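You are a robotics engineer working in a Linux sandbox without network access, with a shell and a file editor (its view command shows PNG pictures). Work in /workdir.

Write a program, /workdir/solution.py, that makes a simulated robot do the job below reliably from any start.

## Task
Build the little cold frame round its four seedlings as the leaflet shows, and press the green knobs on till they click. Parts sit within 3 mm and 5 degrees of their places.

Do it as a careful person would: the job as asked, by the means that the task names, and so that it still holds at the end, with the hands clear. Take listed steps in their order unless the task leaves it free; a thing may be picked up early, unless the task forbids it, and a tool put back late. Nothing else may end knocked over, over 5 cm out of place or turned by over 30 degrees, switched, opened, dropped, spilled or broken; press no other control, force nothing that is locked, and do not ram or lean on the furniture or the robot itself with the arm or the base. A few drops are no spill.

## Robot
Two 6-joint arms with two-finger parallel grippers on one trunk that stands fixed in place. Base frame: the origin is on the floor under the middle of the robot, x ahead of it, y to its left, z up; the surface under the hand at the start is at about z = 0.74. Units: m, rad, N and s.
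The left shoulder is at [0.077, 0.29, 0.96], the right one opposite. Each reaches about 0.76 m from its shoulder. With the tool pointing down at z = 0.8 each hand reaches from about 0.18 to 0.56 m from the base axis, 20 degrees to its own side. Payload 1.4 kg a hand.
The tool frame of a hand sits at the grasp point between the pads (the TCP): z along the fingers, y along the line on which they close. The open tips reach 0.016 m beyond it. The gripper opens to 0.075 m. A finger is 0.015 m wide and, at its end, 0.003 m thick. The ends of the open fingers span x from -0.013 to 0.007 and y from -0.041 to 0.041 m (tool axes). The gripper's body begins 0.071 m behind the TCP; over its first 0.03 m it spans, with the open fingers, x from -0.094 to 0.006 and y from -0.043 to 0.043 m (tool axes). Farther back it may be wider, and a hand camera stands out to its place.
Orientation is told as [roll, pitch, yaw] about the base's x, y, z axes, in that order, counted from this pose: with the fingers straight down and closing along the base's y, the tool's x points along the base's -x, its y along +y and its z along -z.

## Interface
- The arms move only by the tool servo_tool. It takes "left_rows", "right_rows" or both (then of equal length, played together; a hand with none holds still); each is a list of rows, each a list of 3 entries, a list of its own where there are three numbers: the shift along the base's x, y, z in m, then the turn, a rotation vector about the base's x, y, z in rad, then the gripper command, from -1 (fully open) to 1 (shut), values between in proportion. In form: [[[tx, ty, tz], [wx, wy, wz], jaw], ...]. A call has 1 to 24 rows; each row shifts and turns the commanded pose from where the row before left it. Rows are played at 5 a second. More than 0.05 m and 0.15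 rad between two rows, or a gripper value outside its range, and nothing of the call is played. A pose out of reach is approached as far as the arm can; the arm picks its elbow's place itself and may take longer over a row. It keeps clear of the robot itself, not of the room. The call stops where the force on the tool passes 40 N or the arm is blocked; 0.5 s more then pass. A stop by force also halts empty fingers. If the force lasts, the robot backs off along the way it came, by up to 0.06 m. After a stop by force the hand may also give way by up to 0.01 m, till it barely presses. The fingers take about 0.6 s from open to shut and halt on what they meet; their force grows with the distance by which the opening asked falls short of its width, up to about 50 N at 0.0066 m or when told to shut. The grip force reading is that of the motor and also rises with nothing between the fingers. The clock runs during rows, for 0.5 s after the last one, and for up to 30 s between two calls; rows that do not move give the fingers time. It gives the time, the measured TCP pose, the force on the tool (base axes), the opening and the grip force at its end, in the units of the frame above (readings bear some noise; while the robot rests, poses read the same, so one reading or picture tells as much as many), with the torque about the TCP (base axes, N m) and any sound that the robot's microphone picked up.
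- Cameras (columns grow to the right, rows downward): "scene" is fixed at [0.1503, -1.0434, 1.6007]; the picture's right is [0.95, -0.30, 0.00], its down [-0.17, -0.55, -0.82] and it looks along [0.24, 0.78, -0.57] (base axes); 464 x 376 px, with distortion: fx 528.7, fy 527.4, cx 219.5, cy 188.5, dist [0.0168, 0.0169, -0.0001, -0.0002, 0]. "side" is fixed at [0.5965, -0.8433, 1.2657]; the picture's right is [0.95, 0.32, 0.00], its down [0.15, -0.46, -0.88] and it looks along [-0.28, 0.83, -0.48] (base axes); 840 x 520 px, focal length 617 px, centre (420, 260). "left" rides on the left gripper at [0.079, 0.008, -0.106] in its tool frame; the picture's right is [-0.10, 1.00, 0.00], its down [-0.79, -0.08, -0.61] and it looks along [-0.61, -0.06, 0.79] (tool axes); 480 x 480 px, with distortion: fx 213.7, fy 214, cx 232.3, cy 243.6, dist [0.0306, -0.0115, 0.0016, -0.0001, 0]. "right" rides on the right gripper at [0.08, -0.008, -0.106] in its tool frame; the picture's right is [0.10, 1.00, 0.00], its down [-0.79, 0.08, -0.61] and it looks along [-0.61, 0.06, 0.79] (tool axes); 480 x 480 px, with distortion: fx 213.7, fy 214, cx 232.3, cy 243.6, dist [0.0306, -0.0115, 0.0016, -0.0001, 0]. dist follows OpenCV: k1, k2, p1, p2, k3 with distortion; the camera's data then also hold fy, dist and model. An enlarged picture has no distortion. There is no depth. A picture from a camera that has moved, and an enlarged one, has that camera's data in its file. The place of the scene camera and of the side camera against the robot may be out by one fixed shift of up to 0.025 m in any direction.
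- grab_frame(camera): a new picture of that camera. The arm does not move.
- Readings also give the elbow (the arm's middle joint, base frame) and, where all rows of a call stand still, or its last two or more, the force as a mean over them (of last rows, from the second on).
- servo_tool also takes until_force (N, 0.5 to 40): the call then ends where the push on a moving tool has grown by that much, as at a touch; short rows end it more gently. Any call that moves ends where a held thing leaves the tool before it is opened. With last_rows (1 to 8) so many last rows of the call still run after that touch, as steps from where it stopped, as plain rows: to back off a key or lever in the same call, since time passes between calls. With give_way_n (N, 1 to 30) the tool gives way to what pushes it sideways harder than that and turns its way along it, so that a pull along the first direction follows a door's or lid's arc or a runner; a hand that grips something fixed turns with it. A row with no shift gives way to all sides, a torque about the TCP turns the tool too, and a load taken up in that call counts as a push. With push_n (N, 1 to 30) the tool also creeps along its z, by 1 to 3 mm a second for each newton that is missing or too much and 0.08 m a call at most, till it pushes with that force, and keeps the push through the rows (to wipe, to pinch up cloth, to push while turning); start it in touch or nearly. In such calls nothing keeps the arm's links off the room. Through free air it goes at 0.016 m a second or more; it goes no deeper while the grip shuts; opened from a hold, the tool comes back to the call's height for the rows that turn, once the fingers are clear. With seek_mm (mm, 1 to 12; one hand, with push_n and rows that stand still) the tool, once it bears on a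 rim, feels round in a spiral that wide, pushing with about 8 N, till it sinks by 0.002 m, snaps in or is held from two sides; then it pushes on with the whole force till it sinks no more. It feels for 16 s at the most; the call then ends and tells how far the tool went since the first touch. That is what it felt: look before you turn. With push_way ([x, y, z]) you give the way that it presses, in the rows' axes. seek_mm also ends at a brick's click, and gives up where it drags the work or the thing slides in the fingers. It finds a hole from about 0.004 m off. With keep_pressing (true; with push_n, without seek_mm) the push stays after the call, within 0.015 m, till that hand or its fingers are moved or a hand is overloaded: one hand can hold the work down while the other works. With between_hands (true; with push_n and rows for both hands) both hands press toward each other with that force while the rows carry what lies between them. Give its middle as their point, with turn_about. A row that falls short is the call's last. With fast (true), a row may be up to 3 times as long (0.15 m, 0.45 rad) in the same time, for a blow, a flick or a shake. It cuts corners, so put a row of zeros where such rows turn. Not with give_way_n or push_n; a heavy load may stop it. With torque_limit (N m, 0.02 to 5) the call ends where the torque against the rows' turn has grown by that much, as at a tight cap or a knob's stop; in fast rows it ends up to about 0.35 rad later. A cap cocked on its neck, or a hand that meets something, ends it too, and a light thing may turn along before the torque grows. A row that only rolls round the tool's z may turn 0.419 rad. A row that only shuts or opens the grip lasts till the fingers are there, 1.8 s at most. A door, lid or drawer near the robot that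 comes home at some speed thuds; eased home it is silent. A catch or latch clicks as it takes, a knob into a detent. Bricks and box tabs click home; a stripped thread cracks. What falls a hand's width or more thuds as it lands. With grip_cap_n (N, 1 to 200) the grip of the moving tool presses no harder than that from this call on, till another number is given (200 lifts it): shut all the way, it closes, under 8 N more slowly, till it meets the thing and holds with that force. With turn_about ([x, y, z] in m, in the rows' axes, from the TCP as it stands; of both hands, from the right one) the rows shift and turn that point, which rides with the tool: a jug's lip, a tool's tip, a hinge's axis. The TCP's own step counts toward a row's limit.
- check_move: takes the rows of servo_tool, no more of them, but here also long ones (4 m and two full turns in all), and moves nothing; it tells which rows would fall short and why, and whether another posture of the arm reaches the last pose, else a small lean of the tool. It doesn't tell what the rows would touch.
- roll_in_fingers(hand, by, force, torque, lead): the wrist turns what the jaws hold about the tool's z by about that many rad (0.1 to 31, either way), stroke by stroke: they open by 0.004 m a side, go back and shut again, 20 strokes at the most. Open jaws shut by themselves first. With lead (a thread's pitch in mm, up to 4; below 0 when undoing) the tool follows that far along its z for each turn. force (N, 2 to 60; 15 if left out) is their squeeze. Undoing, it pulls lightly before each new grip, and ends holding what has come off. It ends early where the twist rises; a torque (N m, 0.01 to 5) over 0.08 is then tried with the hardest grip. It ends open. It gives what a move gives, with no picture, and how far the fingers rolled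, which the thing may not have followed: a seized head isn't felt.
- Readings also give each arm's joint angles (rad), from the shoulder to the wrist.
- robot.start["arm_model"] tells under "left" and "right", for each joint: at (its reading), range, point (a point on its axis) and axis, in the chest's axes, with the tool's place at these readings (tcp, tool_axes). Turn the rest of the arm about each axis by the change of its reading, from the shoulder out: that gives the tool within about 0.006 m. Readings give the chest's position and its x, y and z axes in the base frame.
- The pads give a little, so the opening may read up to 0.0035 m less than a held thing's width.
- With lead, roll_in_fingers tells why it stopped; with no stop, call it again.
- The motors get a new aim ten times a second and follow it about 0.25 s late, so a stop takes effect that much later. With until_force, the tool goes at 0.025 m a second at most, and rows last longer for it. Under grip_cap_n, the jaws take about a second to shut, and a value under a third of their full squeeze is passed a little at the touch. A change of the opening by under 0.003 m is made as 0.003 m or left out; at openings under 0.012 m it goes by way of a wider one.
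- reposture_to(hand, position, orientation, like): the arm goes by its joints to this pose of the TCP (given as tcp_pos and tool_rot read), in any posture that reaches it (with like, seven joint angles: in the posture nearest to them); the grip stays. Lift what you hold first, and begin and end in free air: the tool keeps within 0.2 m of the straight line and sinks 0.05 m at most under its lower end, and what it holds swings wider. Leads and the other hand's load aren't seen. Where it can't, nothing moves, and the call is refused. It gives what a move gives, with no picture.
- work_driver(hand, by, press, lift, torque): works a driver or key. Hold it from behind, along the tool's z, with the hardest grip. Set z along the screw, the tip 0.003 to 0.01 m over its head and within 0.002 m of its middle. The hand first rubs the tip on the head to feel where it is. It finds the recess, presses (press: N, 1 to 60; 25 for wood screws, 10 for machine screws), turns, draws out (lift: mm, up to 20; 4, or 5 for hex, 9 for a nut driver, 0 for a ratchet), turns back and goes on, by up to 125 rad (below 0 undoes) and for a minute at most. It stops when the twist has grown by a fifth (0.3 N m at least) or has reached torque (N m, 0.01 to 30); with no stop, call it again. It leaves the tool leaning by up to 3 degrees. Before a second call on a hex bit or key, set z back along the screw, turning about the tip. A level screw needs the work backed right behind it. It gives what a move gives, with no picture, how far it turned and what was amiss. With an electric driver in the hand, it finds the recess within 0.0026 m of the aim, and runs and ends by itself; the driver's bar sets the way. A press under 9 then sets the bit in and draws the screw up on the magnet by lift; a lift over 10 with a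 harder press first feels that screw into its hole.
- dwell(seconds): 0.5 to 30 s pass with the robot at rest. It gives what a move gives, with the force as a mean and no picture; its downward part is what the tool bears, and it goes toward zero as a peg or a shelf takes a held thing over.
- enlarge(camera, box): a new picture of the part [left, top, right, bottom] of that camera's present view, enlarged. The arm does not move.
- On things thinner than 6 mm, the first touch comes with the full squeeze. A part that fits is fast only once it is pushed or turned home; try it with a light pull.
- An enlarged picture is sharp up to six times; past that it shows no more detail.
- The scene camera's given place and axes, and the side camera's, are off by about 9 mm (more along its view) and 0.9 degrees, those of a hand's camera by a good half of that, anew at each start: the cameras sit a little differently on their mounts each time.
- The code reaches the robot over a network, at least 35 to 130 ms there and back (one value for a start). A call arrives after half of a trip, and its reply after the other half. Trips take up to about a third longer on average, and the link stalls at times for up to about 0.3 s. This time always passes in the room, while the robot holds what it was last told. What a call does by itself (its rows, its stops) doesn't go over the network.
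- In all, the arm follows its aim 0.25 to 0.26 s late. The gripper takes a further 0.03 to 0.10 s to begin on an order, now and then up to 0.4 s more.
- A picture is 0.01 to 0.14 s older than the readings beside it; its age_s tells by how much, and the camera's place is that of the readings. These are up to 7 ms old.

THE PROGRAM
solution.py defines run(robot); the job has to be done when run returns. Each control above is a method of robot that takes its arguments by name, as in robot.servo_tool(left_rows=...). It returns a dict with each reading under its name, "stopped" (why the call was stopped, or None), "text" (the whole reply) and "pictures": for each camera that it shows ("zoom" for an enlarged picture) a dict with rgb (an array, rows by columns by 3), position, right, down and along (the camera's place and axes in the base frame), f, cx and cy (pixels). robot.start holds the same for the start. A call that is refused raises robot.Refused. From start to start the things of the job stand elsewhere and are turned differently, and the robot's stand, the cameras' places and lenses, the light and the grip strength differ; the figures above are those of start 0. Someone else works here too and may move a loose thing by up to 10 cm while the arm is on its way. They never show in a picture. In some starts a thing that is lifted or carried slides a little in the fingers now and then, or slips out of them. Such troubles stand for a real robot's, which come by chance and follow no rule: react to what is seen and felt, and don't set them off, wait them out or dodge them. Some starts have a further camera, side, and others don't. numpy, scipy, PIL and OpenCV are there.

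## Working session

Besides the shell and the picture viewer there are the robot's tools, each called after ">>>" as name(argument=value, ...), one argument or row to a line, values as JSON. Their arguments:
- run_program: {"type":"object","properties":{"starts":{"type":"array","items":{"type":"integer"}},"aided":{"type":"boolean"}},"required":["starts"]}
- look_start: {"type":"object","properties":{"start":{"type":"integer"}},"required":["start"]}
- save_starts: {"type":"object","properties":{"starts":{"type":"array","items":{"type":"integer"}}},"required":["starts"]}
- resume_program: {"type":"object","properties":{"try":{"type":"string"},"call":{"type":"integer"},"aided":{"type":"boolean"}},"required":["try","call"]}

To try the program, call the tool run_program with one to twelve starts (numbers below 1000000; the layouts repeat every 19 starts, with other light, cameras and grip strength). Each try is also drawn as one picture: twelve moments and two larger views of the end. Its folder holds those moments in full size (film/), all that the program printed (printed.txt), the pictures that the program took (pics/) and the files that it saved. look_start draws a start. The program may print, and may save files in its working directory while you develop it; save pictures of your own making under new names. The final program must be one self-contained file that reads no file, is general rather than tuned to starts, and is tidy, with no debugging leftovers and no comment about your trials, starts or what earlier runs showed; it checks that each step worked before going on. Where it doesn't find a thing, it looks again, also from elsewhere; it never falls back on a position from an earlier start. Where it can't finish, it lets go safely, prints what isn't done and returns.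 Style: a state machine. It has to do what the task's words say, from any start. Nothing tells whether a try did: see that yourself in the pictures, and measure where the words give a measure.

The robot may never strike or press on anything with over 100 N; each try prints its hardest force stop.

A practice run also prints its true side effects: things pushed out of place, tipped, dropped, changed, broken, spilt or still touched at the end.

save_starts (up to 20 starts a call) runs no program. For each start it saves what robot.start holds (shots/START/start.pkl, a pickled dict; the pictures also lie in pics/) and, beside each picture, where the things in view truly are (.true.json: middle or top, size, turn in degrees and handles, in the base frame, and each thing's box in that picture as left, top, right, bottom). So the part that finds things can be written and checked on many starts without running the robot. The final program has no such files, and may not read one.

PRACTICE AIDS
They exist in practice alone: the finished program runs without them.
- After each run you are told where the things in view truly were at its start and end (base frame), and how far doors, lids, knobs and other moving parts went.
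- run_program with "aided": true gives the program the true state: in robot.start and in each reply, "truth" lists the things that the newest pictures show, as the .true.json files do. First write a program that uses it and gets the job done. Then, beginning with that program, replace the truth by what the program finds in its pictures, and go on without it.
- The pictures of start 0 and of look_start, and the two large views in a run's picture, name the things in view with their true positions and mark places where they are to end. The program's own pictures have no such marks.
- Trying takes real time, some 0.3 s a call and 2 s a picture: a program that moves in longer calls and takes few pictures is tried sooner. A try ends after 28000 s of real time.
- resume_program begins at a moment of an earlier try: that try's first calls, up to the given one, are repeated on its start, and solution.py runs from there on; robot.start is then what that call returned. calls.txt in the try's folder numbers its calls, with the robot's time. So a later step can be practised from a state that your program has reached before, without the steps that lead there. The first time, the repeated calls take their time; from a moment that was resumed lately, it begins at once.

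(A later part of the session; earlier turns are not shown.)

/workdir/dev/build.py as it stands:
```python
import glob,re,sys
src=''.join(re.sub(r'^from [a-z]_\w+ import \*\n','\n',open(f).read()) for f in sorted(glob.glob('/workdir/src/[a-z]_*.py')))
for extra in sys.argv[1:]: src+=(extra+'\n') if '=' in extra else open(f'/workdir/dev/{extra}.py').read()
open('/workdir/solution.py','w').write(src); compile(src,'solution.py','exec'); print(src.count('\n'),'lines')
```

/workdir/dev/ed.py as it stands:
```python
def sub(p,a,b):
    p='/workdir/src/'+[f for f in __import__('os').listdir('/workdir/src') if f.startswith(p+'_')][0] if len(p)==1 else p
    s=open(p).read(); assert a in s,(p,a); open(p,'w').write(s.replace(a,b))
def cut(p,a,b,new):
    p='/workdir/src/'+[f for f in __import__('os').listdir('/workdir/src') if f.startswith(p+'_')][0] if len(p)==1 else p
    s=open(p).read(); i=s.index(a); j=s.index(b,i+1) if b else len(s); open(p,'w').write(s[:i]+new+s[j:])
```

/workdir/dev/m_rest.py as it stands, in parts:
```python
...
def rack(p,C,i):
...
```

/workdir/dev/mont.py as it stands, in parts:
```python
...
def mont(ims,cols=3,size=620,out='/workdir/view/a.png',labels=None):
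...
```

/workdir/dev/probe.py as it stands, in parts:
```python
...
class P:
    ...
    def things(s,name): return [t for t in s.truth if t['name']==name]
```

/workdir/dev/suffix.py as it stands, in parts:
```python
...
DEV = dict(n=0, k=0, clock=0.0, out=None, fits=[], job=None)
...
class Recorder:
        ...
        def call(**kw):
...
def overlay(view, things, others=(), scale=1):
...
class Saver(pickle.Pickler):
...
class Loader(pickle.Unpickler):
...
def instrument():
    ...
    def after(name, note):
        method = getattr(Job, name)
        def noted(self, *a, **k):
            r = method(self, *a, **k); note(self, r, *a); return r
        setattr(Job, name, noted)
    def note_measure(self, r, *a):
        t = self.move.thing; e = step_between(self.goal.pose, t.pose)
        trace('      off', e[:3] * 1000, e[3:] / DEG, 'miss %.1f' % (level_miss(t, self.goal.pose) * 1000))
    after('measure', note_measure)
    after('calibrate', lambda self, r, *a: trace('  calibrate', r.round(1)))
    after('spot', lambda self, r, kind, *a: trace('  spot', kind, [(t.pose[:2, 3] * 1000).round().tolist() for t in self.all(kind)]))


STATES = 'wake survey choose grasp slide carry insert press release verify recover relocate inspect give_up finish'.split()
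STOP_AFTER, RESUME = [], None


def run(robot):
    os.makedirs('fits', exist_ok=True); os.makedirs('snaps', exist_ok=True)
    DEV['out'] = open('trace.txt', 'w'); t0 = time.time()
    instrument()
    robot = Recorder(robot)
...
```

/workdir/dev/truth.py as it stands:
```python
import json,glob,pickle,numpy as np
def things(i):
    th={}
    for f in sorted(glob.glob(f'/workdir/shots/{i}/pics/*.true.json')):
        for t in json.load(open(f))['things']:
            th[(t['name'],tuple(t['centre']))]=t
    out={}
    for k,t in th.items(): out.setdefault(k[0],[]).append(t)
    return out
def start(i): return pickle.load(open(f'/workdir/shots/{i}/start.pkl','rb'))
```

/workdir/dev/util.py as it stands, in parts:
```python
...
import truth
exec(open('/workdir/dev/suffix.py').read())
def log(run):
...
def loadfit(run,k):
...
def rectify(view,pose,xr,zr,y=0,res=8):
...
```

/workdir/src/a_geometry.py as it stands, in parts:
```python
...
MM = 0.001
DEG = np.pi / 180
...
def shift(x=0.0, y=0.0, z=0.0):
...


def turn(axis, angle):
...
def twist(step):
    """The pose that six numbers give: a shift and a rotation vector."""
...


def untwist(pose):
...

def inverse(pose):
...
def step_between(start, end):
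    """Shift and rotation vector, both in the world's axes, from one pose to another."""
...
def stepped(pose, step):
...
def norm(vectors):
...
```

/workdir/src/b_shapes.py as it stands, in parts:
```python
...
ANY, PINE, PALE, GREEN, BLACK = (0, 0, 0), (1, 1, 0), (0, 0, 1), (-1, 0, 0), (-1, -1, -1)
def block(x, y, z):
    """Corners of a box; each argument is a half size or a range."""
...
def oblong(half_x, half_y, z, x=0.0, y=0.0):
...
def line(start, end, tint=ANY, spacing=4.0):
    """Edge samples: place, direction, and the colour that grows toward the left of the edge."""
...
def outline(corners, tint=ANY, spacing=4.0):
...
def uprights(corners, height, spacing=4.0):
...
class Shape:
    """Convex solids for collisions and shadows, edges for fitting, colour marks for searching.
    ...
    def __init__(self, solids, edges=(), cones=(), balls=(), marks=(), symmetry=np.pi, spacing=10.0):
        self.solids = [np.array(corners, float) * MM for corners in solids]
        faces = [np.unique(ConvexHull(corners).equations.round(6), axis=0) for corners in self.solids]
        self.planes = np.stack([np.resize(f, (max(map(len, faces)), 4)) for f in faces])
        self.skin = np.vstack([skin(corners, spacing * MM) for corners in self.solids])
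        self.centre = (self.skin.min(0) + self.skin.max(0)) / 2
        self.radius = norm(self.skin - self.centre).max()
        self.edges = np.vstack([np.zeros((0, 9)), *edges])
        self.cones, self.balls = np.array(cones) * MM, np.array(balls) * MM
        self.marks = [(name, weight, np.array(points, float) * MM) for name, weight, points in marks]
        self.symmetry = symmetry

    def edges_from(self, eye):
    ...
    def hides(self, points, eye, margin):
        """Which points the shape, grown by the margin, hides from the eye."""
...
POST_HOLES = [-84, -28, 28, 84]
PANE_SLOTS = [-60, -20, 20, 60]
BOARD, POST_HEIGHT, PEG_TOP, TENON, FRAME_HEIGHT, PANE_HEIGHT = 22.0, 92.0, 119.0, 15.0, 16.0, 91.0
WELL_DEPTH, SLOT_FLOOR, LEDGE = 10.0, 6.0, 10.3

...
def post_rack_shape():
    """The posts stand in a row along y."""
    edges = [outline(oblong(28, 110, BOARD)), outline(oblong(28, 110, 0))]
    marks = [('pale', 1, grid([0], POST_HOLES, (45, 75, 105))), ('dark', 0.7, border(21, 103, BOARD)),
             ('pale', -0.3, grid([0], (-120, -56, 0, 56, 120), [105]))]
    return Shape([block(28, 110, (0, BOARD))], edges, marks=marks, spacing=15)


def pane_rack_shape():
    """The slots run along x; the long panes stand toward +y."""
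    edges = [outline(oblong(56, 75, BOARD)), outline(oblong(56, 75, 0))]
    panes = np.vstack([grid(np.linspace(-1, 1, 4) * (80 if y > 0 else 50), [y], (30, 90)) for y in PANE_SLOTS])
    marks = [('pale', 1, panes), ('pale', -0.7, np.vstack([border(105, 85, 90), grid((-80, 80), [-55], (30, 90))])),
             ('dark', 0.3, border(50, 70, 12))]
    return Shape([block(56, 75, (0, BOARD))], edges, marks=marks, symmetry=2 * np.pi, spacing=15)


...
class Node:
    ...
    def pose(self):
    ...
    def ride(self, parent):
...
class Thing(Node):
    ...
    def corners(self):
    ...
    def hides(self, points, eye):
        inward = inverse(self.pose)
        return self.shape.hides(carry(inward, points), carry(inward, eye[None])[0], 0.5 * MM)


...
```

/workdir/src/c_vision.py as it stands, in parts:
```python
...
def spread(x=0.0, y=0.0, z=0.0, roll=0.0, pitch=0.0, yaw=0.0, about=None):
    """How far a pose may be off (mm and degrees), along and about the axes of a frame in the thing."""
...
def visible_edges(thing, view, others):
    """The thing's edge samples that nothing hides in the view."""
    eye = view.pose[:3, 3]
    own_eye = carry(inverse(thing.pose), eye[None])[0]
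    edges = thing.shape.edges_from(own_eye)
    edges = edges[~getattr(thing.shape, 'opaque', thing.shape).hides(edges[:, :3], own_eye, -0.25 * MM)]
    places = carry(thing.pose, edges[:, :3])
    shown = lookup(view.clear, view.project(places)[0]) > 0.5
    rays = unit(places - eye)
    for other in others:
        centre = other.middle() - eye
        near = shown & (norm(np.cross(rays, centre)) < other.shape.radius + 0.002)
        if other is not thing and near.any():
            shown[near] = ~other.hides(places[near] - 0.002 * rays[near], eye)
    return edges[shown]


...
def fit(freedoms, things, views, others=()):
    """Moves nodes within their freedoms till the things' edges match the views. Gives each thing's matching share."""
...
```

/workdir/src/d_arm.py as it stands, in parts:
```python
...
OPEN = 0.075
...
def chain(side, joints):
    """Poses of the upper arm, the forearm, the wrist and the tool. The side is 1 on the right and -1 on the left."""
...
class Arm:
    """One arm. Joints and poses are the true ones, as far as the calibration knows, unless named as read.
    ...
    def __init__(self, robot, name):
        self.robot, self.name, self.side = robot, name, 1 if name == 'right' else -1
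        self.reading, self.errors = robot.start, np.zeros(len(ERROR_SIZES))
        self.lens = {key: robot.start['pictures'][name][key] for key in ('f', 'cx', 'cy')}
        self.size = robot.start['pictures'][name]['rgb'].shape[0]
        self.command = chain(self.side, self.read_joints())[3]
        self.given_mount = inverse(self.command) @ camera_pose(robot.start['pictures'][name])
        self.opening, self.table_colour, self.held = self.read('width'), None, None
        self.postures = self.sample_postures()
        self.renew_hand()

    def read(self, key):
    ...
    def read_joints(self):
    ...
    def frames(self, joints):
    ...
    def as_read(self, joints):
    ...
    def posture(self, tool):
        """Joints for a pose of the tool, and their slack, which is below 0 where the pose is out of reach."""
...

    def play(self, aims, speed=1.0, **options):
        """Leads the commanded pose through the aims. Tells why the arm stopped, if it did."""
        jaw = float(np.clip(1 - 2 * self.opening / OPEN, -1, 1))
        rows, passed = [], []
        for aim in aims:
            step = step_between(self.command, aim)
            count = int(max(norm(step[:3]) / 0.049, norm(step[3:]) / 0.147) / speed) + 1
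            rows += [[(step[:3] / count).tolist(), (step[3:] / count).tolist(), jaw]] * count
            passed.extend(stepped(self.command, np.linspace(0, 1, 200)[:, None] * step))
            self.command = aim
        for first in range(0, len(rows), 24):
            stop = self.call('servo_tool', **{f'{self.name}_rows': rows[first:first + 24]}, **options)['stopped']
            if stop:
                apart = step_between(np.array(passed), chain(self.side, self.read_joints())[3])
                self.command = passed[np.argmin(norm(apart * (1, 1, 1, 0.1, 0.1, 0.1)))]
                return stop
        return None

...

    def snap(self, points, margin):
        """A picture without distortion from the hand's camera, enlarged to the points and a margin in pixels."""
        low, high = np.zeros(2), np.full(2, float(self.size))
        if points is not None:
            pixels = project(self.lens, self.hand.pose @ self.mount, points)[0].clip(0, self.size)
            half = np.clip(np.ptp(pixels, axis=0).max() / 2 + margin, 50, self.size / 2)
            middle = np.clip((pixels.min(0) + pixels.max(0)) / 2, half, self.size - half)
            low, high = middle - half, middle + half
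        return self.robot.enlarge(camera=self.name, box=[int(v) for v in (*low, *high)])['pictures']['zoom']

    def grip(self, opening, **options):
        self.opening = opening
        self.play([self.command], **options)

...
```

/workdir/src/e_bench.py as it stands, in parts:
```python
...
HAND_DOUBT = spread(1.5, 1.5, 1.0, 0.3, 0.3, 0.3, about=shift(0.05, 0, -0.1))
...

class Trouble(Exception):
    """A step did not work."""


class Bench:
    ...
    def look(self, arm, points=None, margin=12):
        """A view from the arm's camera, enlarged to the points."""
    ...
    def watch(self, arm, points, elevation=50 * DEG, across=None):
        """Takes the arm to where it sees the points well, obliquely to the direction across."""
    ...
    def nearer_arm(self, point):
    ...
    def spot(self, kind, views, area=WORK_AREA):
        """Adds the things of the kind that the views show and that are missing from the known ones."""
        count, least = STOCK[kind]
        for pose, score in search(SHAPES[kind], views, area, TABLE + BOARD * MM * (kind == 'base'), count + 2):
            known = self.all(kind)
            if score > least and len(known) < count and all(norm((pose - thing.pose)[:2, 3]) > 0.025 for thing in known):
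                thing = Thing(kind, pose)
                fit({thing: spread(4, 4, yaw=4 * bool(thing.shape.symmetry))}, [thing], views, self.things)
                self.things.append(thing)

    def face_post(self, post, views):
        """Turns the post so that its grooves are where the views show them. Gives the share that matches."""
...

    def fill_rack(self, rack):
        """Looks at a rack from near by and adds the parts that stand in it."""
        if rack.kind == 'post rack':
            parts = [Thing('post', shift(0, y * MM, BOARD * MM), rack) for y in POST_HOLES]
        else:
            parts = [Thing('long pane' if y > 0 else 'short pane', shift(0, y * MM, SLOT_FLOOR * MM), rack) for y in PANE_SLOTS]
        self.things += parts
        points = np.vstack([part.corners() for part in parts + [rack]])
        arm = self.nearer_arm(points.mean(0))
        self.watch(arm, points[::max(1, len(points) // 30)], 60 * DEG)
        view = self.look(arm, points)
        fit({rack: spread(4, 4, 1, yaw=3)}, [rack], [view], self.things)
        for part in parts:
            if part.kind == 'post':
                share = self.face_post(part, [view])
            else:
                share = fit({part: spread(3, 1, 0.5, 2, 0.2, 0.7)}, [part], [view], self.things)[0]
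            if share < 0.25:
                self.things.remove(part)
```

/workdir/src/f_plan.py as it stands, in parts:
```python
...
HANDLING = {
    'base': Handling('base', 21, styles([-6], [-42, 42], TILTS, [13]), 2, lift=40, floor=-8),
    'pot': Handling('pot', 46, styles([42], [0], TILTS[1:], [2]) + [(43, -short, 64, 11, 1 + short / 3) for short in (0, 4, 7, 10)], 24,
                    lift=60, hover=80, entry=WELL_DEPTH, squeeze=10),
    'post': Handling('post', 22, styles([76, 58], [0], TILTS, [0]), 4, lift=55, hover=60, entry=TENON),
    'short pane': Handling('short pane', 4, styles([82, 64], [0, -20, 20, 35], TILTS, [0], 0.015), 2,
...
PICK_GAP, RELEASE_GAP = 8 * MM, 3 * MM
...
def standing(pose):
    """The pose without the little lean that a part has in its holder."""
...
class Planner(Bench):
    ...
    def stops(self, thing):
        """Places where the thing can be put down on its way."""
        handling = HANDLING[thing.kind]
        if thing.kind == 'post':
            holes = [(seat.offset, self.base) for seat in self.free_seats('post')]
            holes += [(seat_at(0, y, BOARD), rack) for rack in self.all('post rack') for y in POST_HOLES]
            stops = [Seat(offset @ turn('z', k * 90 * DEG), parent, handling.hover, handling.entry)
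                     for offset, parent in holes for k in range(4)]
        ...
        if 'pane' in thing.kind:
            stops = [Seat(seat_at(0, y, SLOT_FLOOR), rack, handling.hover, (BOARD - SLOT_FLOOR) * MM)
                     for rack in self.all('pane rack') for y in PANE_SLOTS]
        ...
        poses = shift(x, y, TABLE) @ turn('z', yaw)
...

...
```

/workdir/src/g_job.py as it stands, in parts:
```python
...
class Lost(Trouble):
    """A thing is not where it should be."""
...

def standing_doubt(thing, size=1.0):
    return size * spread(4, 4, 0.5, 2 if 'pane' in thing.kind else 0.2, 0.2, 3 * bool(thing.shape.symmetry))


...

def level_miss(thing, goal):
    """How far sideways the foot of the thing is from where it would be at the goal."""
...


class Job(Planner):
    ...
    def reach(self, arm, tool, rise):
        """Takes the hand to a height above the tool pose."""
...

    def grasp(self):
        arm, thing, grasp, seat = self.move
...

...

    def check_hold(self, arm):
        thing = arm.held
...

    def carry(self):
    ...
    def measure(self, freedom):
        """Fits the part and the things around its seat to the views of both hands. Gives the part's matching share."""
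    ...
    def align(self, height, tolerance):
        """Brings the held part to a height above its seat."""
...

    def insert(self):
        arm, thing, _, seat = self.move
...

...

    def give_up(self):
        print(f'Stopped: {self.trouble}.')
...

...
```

View /workdir/view/a.png

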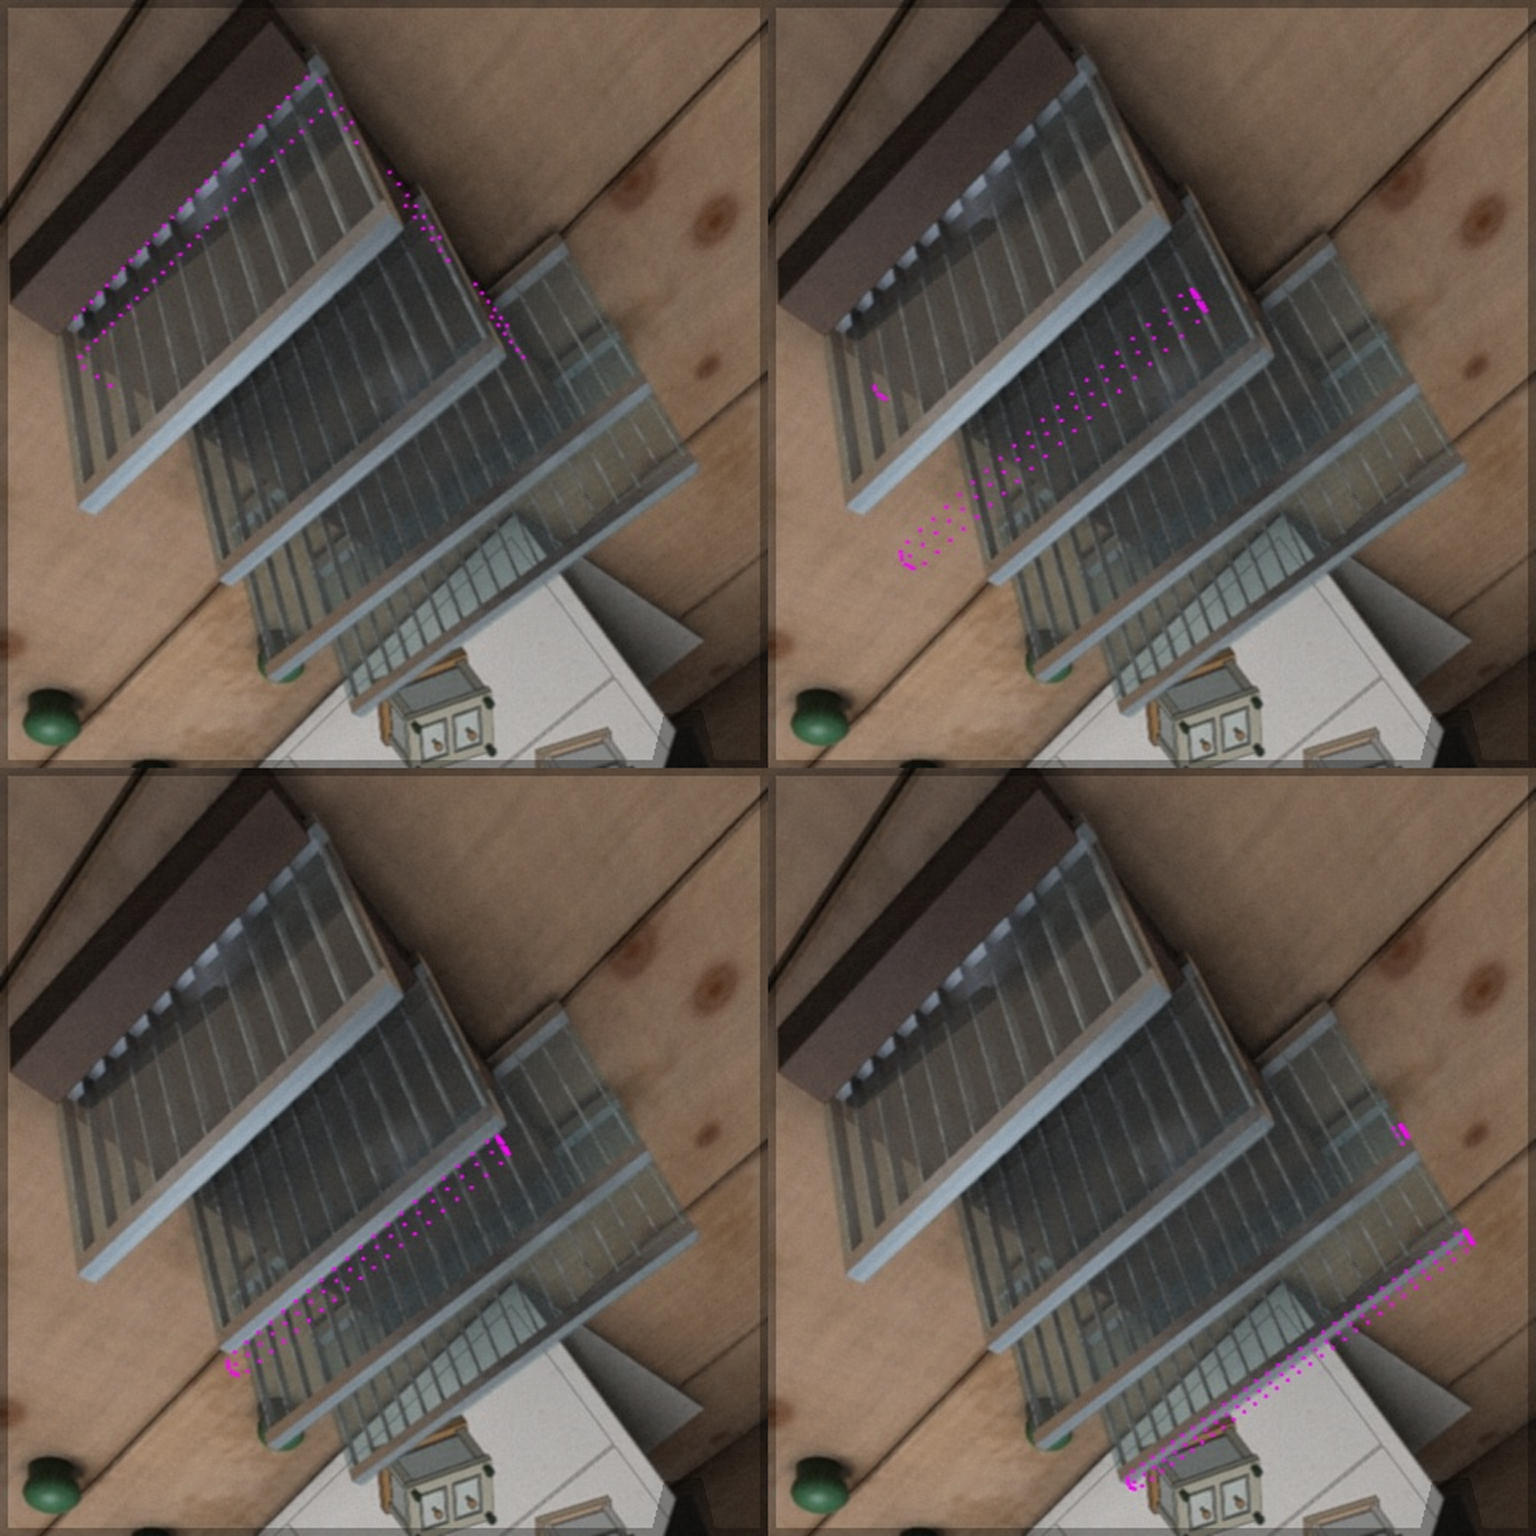

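```bash
cd /workdir/dev; python - <<'EOF'
from ed import *
# shapes: see-through glass, racks with slots
sub('b',"        self.symmetry = symmetry\n","        self.symmetry, self.opaque = symmetry, self\n")
sub('b',"return self.shape.hides(carry(inward, points)","return self.shape.opaque.hides(carry(inward, points)")
sub('c',"getattr(thing.shape, 'opaque', thing.shape)","thing.shape.opaque")
sub('b',"edges = [outline(oblong(28, 110, BOARD)), outline(oblong(28, 110, 0))]","edges = [outline(oblong(28, 110, BOARD)), outline(oblong(28, 110, 0), BLACK)]")
sub('b',"edges = [outline(oblong(56, 75, BOARD)), outline(oblong(56, 75, 0))]","edges = [outline(oblong(56, 75, BOARD)), outline(oblong(56, 75, 0), BLACK), uprights(oblong(56, 75, 0), BOARD)]")
# arm
sub('d','''        self.command = chain(self.side, self.read_joints())[3]
        self.given_mount = inverse(self.command) @ camera_pose''','''        self.given_mount = inverse(chain(self.side, self.read_joints())[3]) @ camera_pose''')
cut('d','    def play(self','    def snap(self','''    def play(self, steps, speed=1.0, **options):
        """Plays steps of the commanded pose. Tells why the arm stopped, if it did."""
        jaw = float(np.clip(1 - 2 * self.opening / OPEN, -1, 1))
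        rows = []
        for step in steps:
            count = int(max(norm(step[:3]) / 0.049, norm(step[3:]) / 0.147) / speed) + 1
            rows += [[(step[:3] / count).tolist(), (step[3:] / count).tolist(), jaw]] * count
        for first in range(0, len(rows), 24):
            stop = self.call('servo_tool', **{f'{self.name}_rows': rows[first:first + 24]}, **options)['stopped']
            if stop:
                return stop
        return None

    def steps_through(self, postures):
        poses = chain(self.side, self.as_read(np.vstack([self.joints, postures])))[3]
        return step_between(poses[:-1], poses[1:])

    def swing(self, legs):
        """Straight moves of the joints from posture to posture, with a short rest between them."""
        stations, postures = [self.joints, *legs], []
        for start, end in zip(stations, stations[1:]):
            path = np.linspace(start, end, 200)
            steps = self.steps_through(path)[1:]
            rows = np.cumsum(np.maximum(norm(steps[:, :3]) / 0.044, norm(steps[:, 3:]) / 0.132))
            cuts = np.searchsorted(rows, np.linspace(0, rows[-1], int(rows[-1]) + 2)[1:-1])
            postures += [*path[cuts + 1], end, end]
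        return self.play(self.steps_through(postures[:-1]))

    def glide(self, steps, **options):
        """Straight moves of the hand; each step counts from where it is now."""
        return self.play(self.steps_through(self.posture(stepped(self.frames(self.joints)[3], steps))[0]), 0.6, **options)

    def bring(self, tool, **options):
        """Takes the hand to a pose near by, sideways before downward, and nudges it till the readings show it there."""
        step = step_between(self.hand.pose, tool)
        goal = stepped(self.frames(self.joints)[3], step)
        stop = self.glide([step * (1, 1, 0, 1, 1, 1), step] if step[2] < -0.01 else [step], **options)
        for _ in range(3):
            step = step_between(self.hand.pose, goal)
            if stop or norm(step * (1, 1, 0.3, 0.06, 0.06, 0.06)) < 0.7 * MM:
                break
            stop = self.glide([step * (0.7, 0.7, 0.4, 0.7, 0.7, 0.7)], **options)
        return stop

    def rise(self, height, **options):
        return self.glide([[0, 0, height, 0, 0, 0]], **options)

    def rest(self, **options):
        return self.play(np.zeros((1, 6)), **options)

''')
sub('d',"        self.play([self.command], **options)","        self.rest(**options)")
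# bench
cut('e','    def fill_rack(self',None,'''    def fit_rack(self, rack, views, size):
        """Fits the rack with what stands in it. Gives the share of the rack that matches."""
        fit({rack: size * spread(4, 4, 0.5, yaw=2)}, [rack], views, self.things)
        return fit({rack: spread(2, 2, 0.5, yaw=1)}, [rack], views, self.things)[0]

    def fill_rack(self, rack):
        """Looks at a rack from near by and adds the parts that stand in it."""
        if rack.kind == 'post rack':
            parts = [Thing('post', shift(0, y * MM, BOARD * MM), rack) for y in POST_HOLES]
        else:
            parts = [Thing('long pane' if y > 0 else 'short pane', shift(0, y * MM, SLOT_FLOOR * MM), rack) for y in PANE_SLOTS]
        self.things += parts
        points = np.vstack([part.corners() for part in parts + [rack]])
        arm = self.nearer_arm(points.mean(0))
        self.watch(arm, points[::max(1, len(points) // 30)], 60 * DEG)
        view = self.look(arm, points, 30)
        self.fit_rack(rack, [view], 2.0)
        for part in parts:
            if part.kind == 'post':
                share = self.face_post(part, [view])
            else:
                share = fit({part: holder_doubt(part)}, [part], [view], self.things)[0]
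            if share < 0.25:
                self.things.remove(part)
''')
sub('e','''class Trouble(Exception):''','''def holder_doubt(thing):
    """How a thing may stand otherwise in its holder, or on the table if it has none."""
    if thing.parent is None:
        return spread(4, 4, 0.5, 0.2, 0.2, 3 * bool(thing.shape.symmetry))
    return spread(2.5, 0.4, 0.3, 2, 0.2, 0.4) if 'pane' in thing.kind else spread(0.7, 0.7, 0.4, 0.4, 0.4, 1.5)


class Trouble(Exception):''')
sub('e',"fit({thing: spread(4, 4, yaw=4 * bool(thing.shape.symmetry))}, [thing], views, self.things)","fit({thing: spread(6, 6, yaw=4 * bool(thing.shape.symmetry))}, [thing], views, self.things)")
# job
cut('g','def standing_doubt','def level_miss','''def is_flat(thing):
    return thing.kind not in ('pot', 'knob', 'lid')


def grip_doubt(thing, size=1.0):
    """How a held thing may lie otherwise between the pads."""
    sway = 0.6 if is_flat(thing) else 1.5
    return size * spread(2, 0.4, 2, sway, 2, sway, about=inverse(thing.offset))


''')
cut('g','    def grasp(self','    def check_hold','''    def sight(self, arm, thing, size):
        """Fits a standing thing, and its holder if it has one, to a new view. Gives the thing's matching share."""
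        view = self.look(arm, thing.corners(), 40)
        group = [thing] + [thing.parent] * bool(thing.parent)
        freedoms = {each: size * holder_doubt(each) for each in group[::-1]}
        return fit({**freedoms, arm.hand: HAND_DOUBT}, group, [view], self.things)[0]

    def grasp(self):
        arm, thing, grasp, seat = self.move
        handling = HANDLING[thing.kind]
        arm.opening = handling.width + 2 * PICK_GAP
        self.reach(arm, standing(thing.pose) @ grasp, handling.lift)
        if self.sight(arm, thing, 1.0) < 0.3:
            raise Lost(thing)
        for _ in range(3):
            arm.bring(standing(thing.pose) @ grasp, until_force=12)
            self.sight(arm, thing, 0.4)
            if norm((standing(thing.pose) @ grasp - arm.hand.pose)[:3, 3] * (1, 1, 0.7)) < 1.8 * MM:
                break
        off = untwist(inverse(arm.hand.pose) @ thing.pose @ grasp)
        arm.grip(0.0, grip_cap_n=handling.squeeze)
        if abs(arm.read('width') - handling.width) > 4.5 * MM or arm.read('width') < 1.5 * MM:
            raise Lost(thing)
        if seat.hover is None:
            return self.slide
        free = not is_flat(thing)
        thing.parent, thing.offset = arm.hand, twist(off * (1, 0, 1, free, 1, free)) @ inverse(grasp)
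        arm.held = thing
        arm.rise(handling.lift)
        return self.carry

    def slide(self):
        arm, handle, grasp, seat = self.move
        holder = handle.parent or handle
        start = standing(handle.pose)
        moves = stepped(start, np.linspace(0, 1, 9)[1:, None] * step_between(start, seat.pose)) @ inverse(start)
        arm.glide(step_between(arm.hand.pose, moves @ arm.hand.pose))
        holder.offset = moves[-1] @ holder.offset
        arm.grip(HANDLING[handle.kind].width + 2 * PICK_GAP)
        arm.rise(HANDLING[handle.kind].lift)
        self.sight(arm, handle, 1.0)
        return self.choose

''')
cut('g','    def insert(self','    def give_up','''    def height(self):
        return (self.move.thing.pose - self.goal.pose)[2, 3]

    def lower(self, force):
        """Lets the part down till it rests. Tells whether that is in its seat."""
        arm, thing, _, seat = self.move
        for _ in range(2):
            if self.height() < 1 * MM or arm.rise(-self.height() - 3 * MM, until_force=force):
                break
        self.check_hold(arm)
        self.measure(grip_doubt(thing, 0.7))
        return self.height() < 1.5 * MM

    def insert(self):
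        arm, thing, _, seat = self.move
        self.measure(grip_doubt(thing))
        if 'pane' in thing.kind:
            self.align(seat.hover, 1.5 * MM)
        for attempt in range(3):
            self.align(seat.entry + 3 * MM, 1.0 * MM if seat.parent and thing.kind != 'pot' else 1.4 * MM)
            if thing.kind == 'knob':
                arm.rise(-self.height() - 12 * MM, until_force=30)
                self.measure(grip_doubt(thing, 0.7))
                return self.release
            if self.lower(8):
                return self.release
            arm.rest(push_n=6, seek_mm=3, push_way=[0, 0, -1])
            if self.lower(8):
                return self.release
            arm.rise(seat.entry + 5 * MM - self.height())
            self.measure(grip_doubt(thing))
        raise Trouble(f'the {thing.kind} does not go in')

    def release(self):
        arm, thing, _, seat = self.move
        arm.grip(HANDLING[thing.kind].width + 2 * RELEASE_GAP)
        arm.held = None
        thing.ride(seat.parent)
        arm.rise(min(seat.hover, 0.06))
        return self.verify

    def verify(self):
        arm, thing, _, seat = self.move
        thing.offset = seat.offset @ self.goal.offset
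        share = self.measure(spread(1, 1, 1, 1, 1, 1 * bool(thing.shape.symmetry)))
        miss = untwist(inverse(self.goal.pose) @ thing.pose)
        if norm(miss[:3]) > 6 * MM or norm(miss[3:]) > 6 * DEG or share < 0.2:
            raise Trouble(f'the {thing.kind} is not in its place')
        if seat in self.seats[thing.kind]:
            seat.part = thing
        return self.choose

''')
sub('/workdir/dev/suffix.py',"    after('measure', note_measure)","""    after('measure', note_measure)
    glide = Arm.glide
    def noted_glide(self, steps, **k):
        a = self.frames(self.joints)[3]; r = glide(self, steps, **k)
        with open('glides.txt', 'a') as f: print(DEV['n'], self.side, int(bool(r)), *np.round(np.array(steps)[-1] * 1000, 2), *np.round(step_between(a, self.frames(self.joints)[3]) * 1000, 2), file=f)
        return r
    Arm.glide = noted_glide
    spot = Job.spot
    def noted_spot(self, kind, views, *a, **k):
        if kind == 'leaflet' and not os.path.exists('survey.pkl'):
            with open('survey.pkl', 'wb') as f: Saver(f).dump((self.base, views))
        return spot(self, kind, views, *a, **k)
    Job.spot = noted_spot""")
EOF
python build.py suffix; python - <<'EOF'
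from util import *
for run in('014_start7','014_start2','014_start4','014_start0'):
    fr,th,vs,ot=loadfit(run,18); r=th[0]
    print(run,fit({r:spread(8,8,1,yaw=4)},th,vs,ot),fit({r:spread(2,2,.5,yaw=1)},th,vs,ot),r.pose[:3,3]*1000,[fit({p:holder_doubt(p)},[p],vs,ot)[0].round(2) for p in ot if p.parent is r])
EOF
```

```text
1765 lines
014_start7 [0.53] [0.54] [484.87 309.66 737.24] [np.float64(0.64), np.float64(0.64), np.float64(0.61), np.float64(0.57)]
014_start2 [0.61] [0.6] [478.41 320.89 743.92] [np.float64(0.65), np.float64(0.69), np.float64(0.61), np.float64(0.57)]
014_start4 [0.64] [0.65] [542.86 277.66 737.54] [np.float64(0.7), np.float64(0.65), np.float64(0.64), np.float64(0.54)]
014_start0 [0.54] [0.54] [577.45 355.62 736.67] [np.float64(0.68), np.float64(0.7), np.float64(0.72), np.float64(0.66)]
```

```bash
cd /workdir/dev; python - <<'EOF'
from util import *
ims=[]
for run,k in(('014_start7',18),('014_start2',18),('014_start0',18),('014_start2',1)):
    fr,th,vs,ot=loadfit(run,k); r=th[0]
    fit({r:spread(8,8,.1,yaw=4)},th,vs,ot); print(fit({r:spread(2,2,.1,yaw=1)},th,vs,ot))
    P=[p for p in ot if p.parent is r]; [fit({p:holder_doubt(p)},[p],vs,ot) for p in P]
    ims.append(overlay(vs[0],th+P[-1:],ot,2))
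mont(ims,2,900)
EOF
```

```text
[0.54]
[0.44]
[0.51]
[0.8]
```

View /workdir/view/a.png

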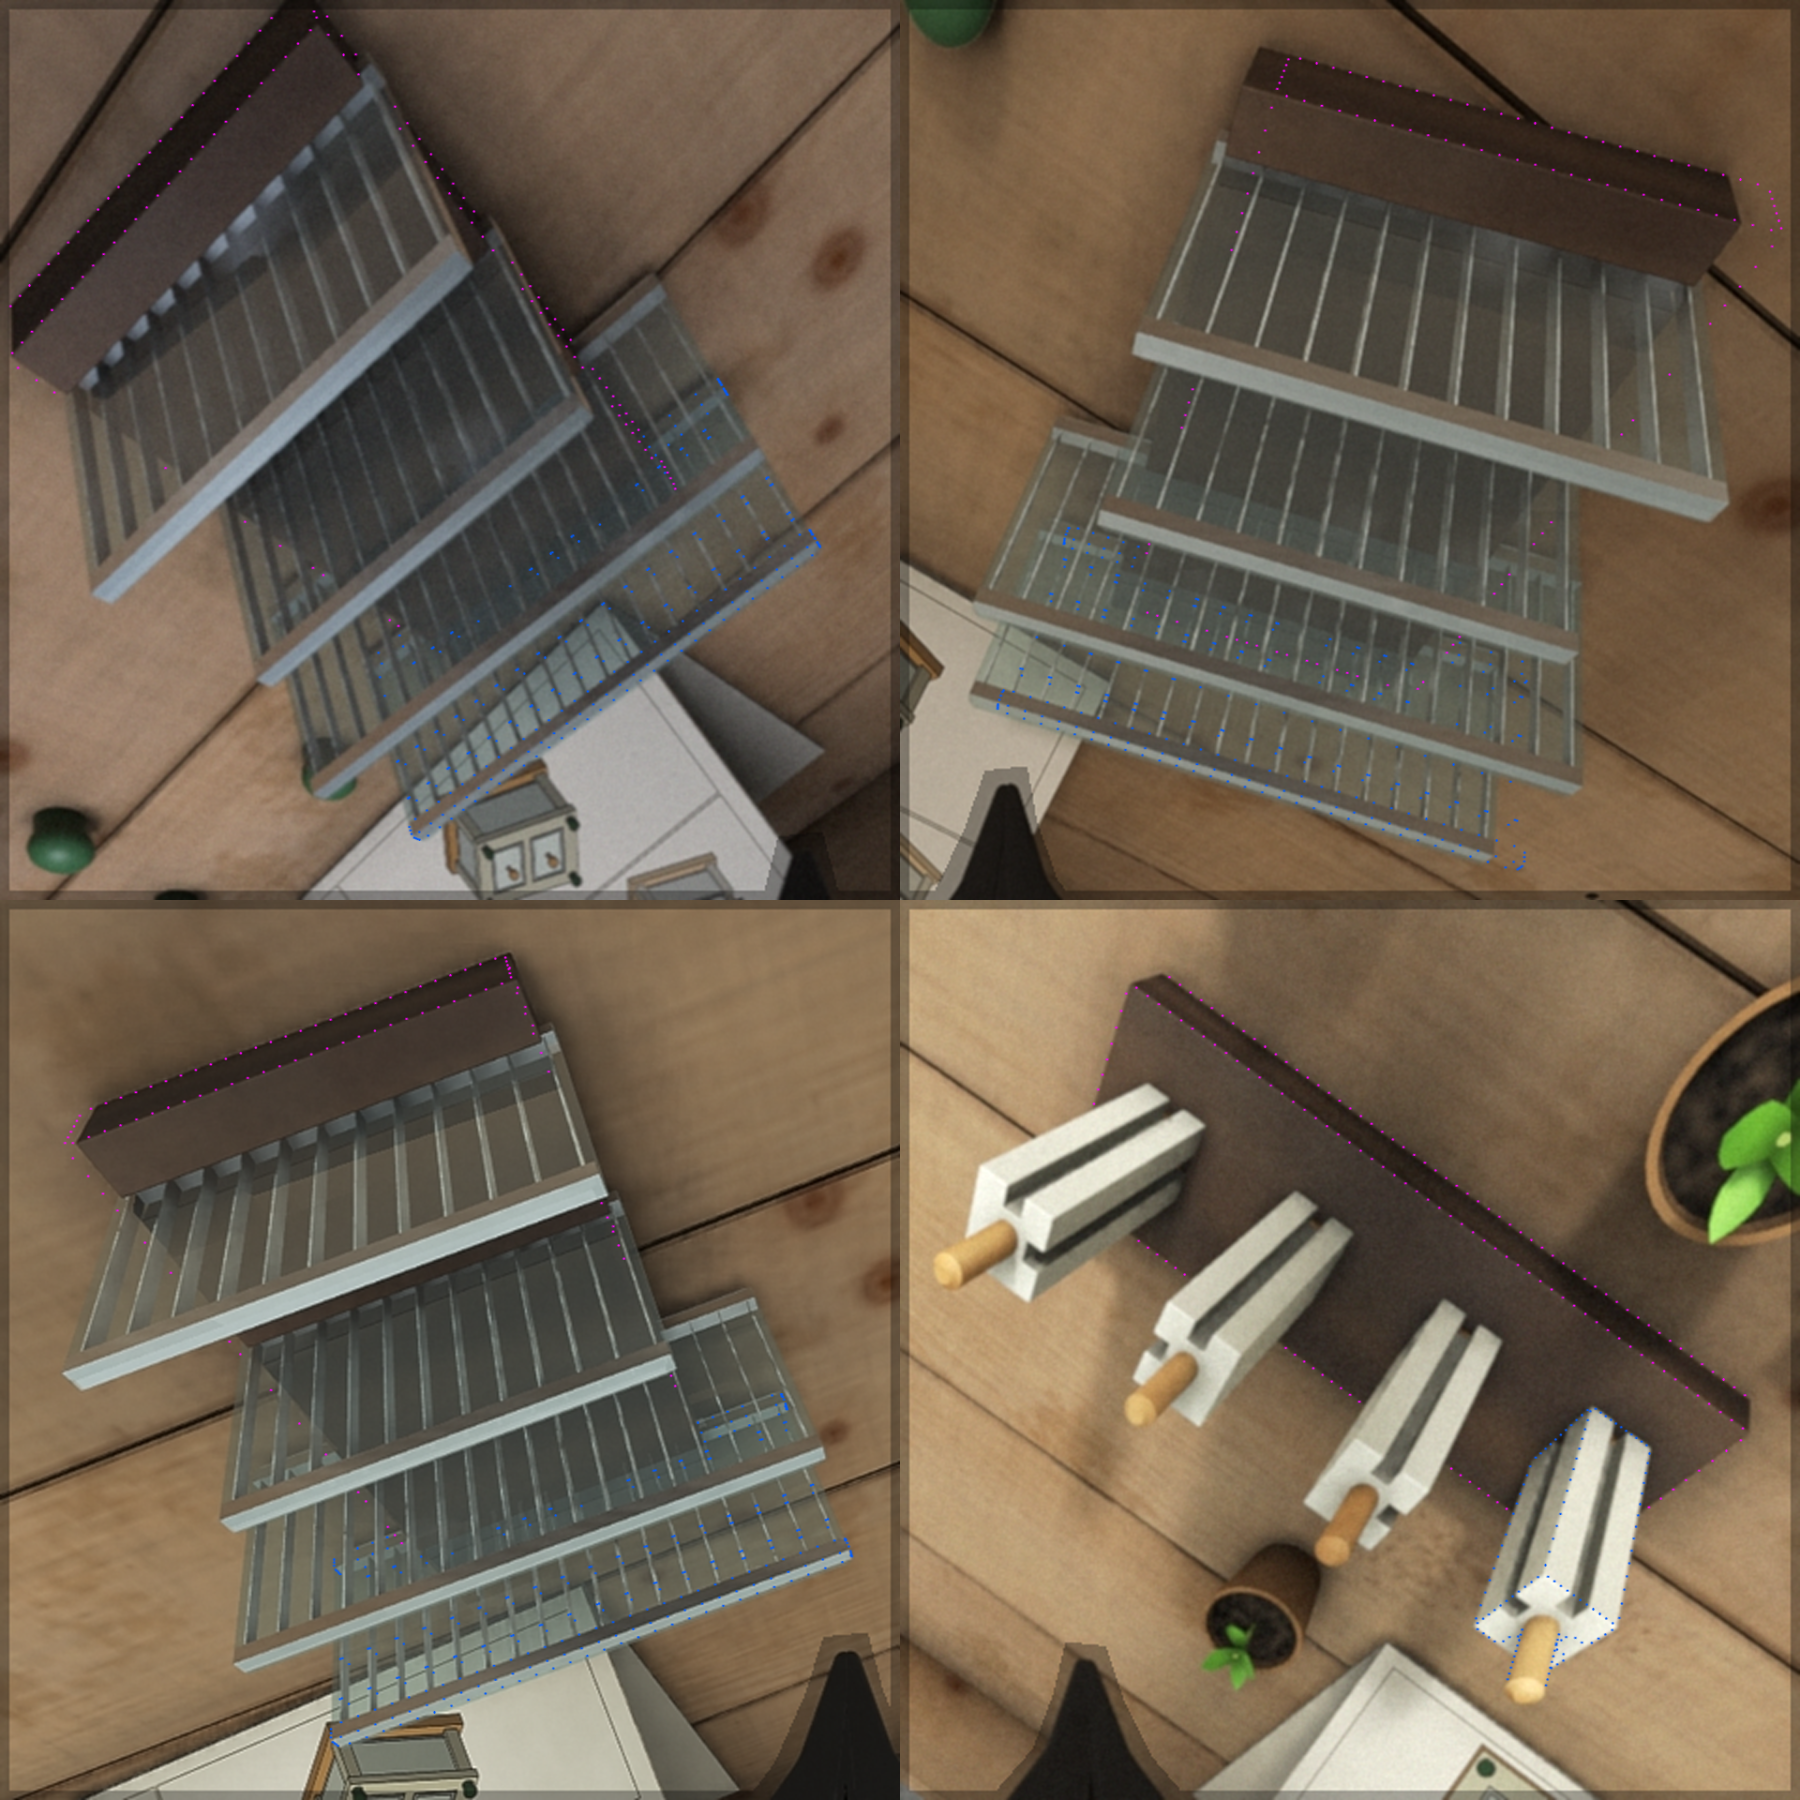

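```bash
cd /workdir/dev; python - <<'EOF'
from util import *
ims=[]
for run,k in(('014_start2',111),('014_start2',114),('014_start4',102)):
    fr,th,vs,ot=loadfit(run,k); r=[t for t in ot if t.kind=='pane rack'][0]
    P=[p for p in ot if p.parent is r]
    fit({r:spread(5,5,.1,yaw=3)},P,vs,ot); 
    fit({r:spread(2,2,.1,yaw=1),**{p:spread(.3,.3,.1,2,.1,.1) for p in P}},P,vs,ot)
    ims.append(rectify(vs[0],r.pose@shift(z=.022)@turn('x',-np.pi/2),(-70,70),(-95,95),0,4.5))
cv2.imwrite('/workdir/view/a.png',np.hstack(ims)[...,::-1])
EOF
```

```text
(no output)
```

View /workdir/view/a.png

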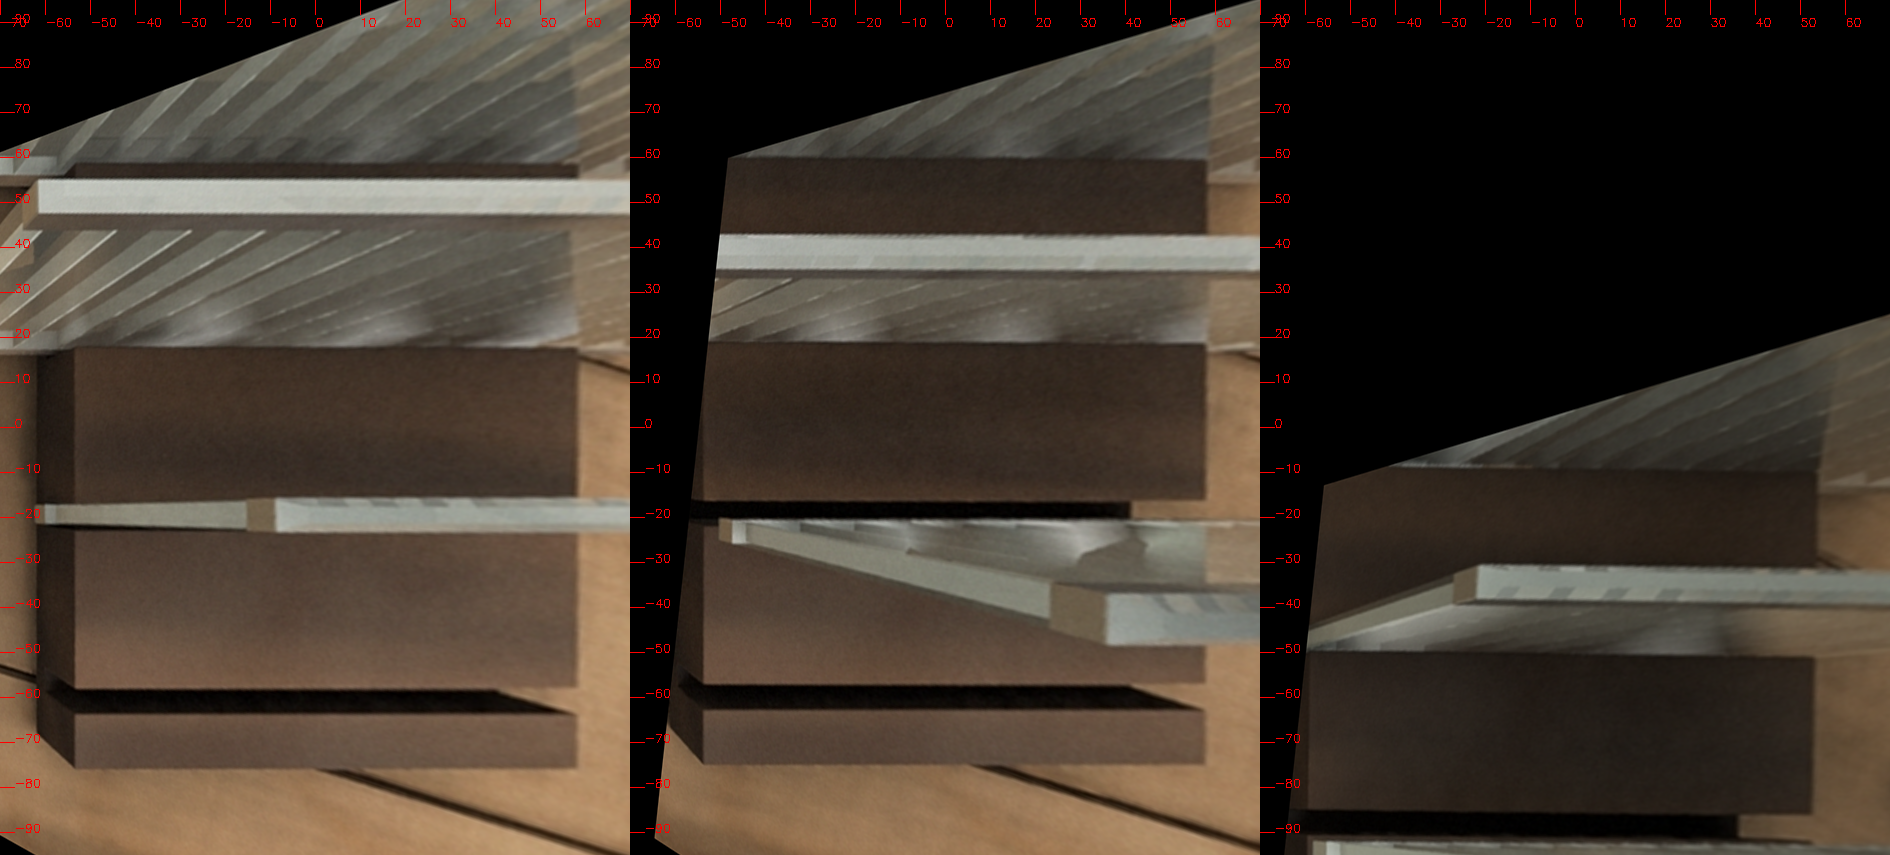

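```bash
cd /workdir/dev; python - <<'EOF'
from util import *
def rack(hx,h):
    e=[outline(oblong(hx,75,h)),outline(oblong(hx,75,0),BLACK),uprights(oblong(hx,75,0),h)]+[line((-hx,y+s*2.65,h),(hx,y+s*2.65,h),ANY,8) for y in PANE_SLOTS for s in(-1,1)]
    return Shape([block(hx,75,(0,h))],e)
for h in (18,20,22,24,26):
  out=[]
  for run,k in(('014_start2',18),('014_start7',18),('014_start0',18),('014_start4',18),('014_start2',111),('014_start2',112),('014_start2',113),('014_start7',90),('014_start7',92)):
    fr,th,vs,ot=loadfit(run,k); r=[t for t in ot if t.kind=='pane rack'][0]; r.shape=rack(55,h)
    if k>18: [p.ride(None) for p in ot if p.parent is r]
    best=[]
    o=r.offset
    for dx,dy in((0,0),(8,0),(-8,0),(0,8),(0,-8)):
        r.offset=o@shift(dx*MM,dy*MM); fit({r:spread(4,4,1.5,yaw=2)},[r],vs,ot); best.append((fit({r:spread(2,2,1,yaw=1)},[r],vs,ot)[0],r.offset[2,3]*1000-740))
    out.append('%.2f(%.1f)'%max(best))
  print(h,*out)
EOF
```

```text
18 0.50(7.0) 0.44(5.8) 0.65(6.2) 0.51(7.0) 0.63(6.9) 0.66(6.0) 0.69(6.8) 0.32(-1.0) 0.32(3.9)
20 0.51(5.0) 0.44(4.4) 0.61(4.5) 0.49(4.9) 0.63(4.9) 0.63(4.1) 0.68(4.8) 0.36(4.5) 0.33(1.5)
22 0.61(3.2) 0.53(3.1) 0.73(2.5) 0.62(2.8) 0.62(3.0) 0.59(2.3) 0.65(2.9) 0.44(2.6) 0.42(3.2)
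24 0.56(0.7) 0.55(-0.1) 0.78(0.1) 0.64(0.5) 0.72(0.8) 0.75(0.1) 0.80(0.8) 0.35(0.2) 0.35(-0.1)
26 0.49(-1.0) 0.44(-2.4) 0.60(-2.6) 0.47(-1.7) 0.63(-1.1) 0.65(-1.9) 0.70(-1.1) 0.39(-2.7) 0.37(-1.0)
```

```bash
cd /workdir/dev; python - <<'EOF'
from ed import *
cut('b',"    edges = [outline(oblong(56, 75, BOARD))","    panes = np.vstack","""    edges = [outline(oblong(55, 75, SLOT_TOP)), outline(oblong(55, 75, 0), BLACK), uprights(oblong(55, 75, 0), SLOT_TOP)]
    edges += [line((-55, y + side, SLOT_TOP), (55, y + side, SLOT_TOP), ANY, 8) for y in PANE_SLOTS for side in (-2.65, 2.65)]
""")
sub('b',"block(56, 75, (0, BOARD))","block(55, 75, (0, SLOT_TOP))")
sub('b',"WELL_DEPTH, SLOT_FLOOR, LEDGE = 10.0, 6.0, 10.3","WELL_DEPTH, SLOT_FLOOR, SLOT_TOP, LEDGE = 10.0, 6.0, 24.0, 10.3")
sub('f',"(BOARD - SLOT_FLOOR)","(SLOT_TOP - SLOT_FLOOR)")
EOF
python build.py suffix
```

```text
1766 lines
```

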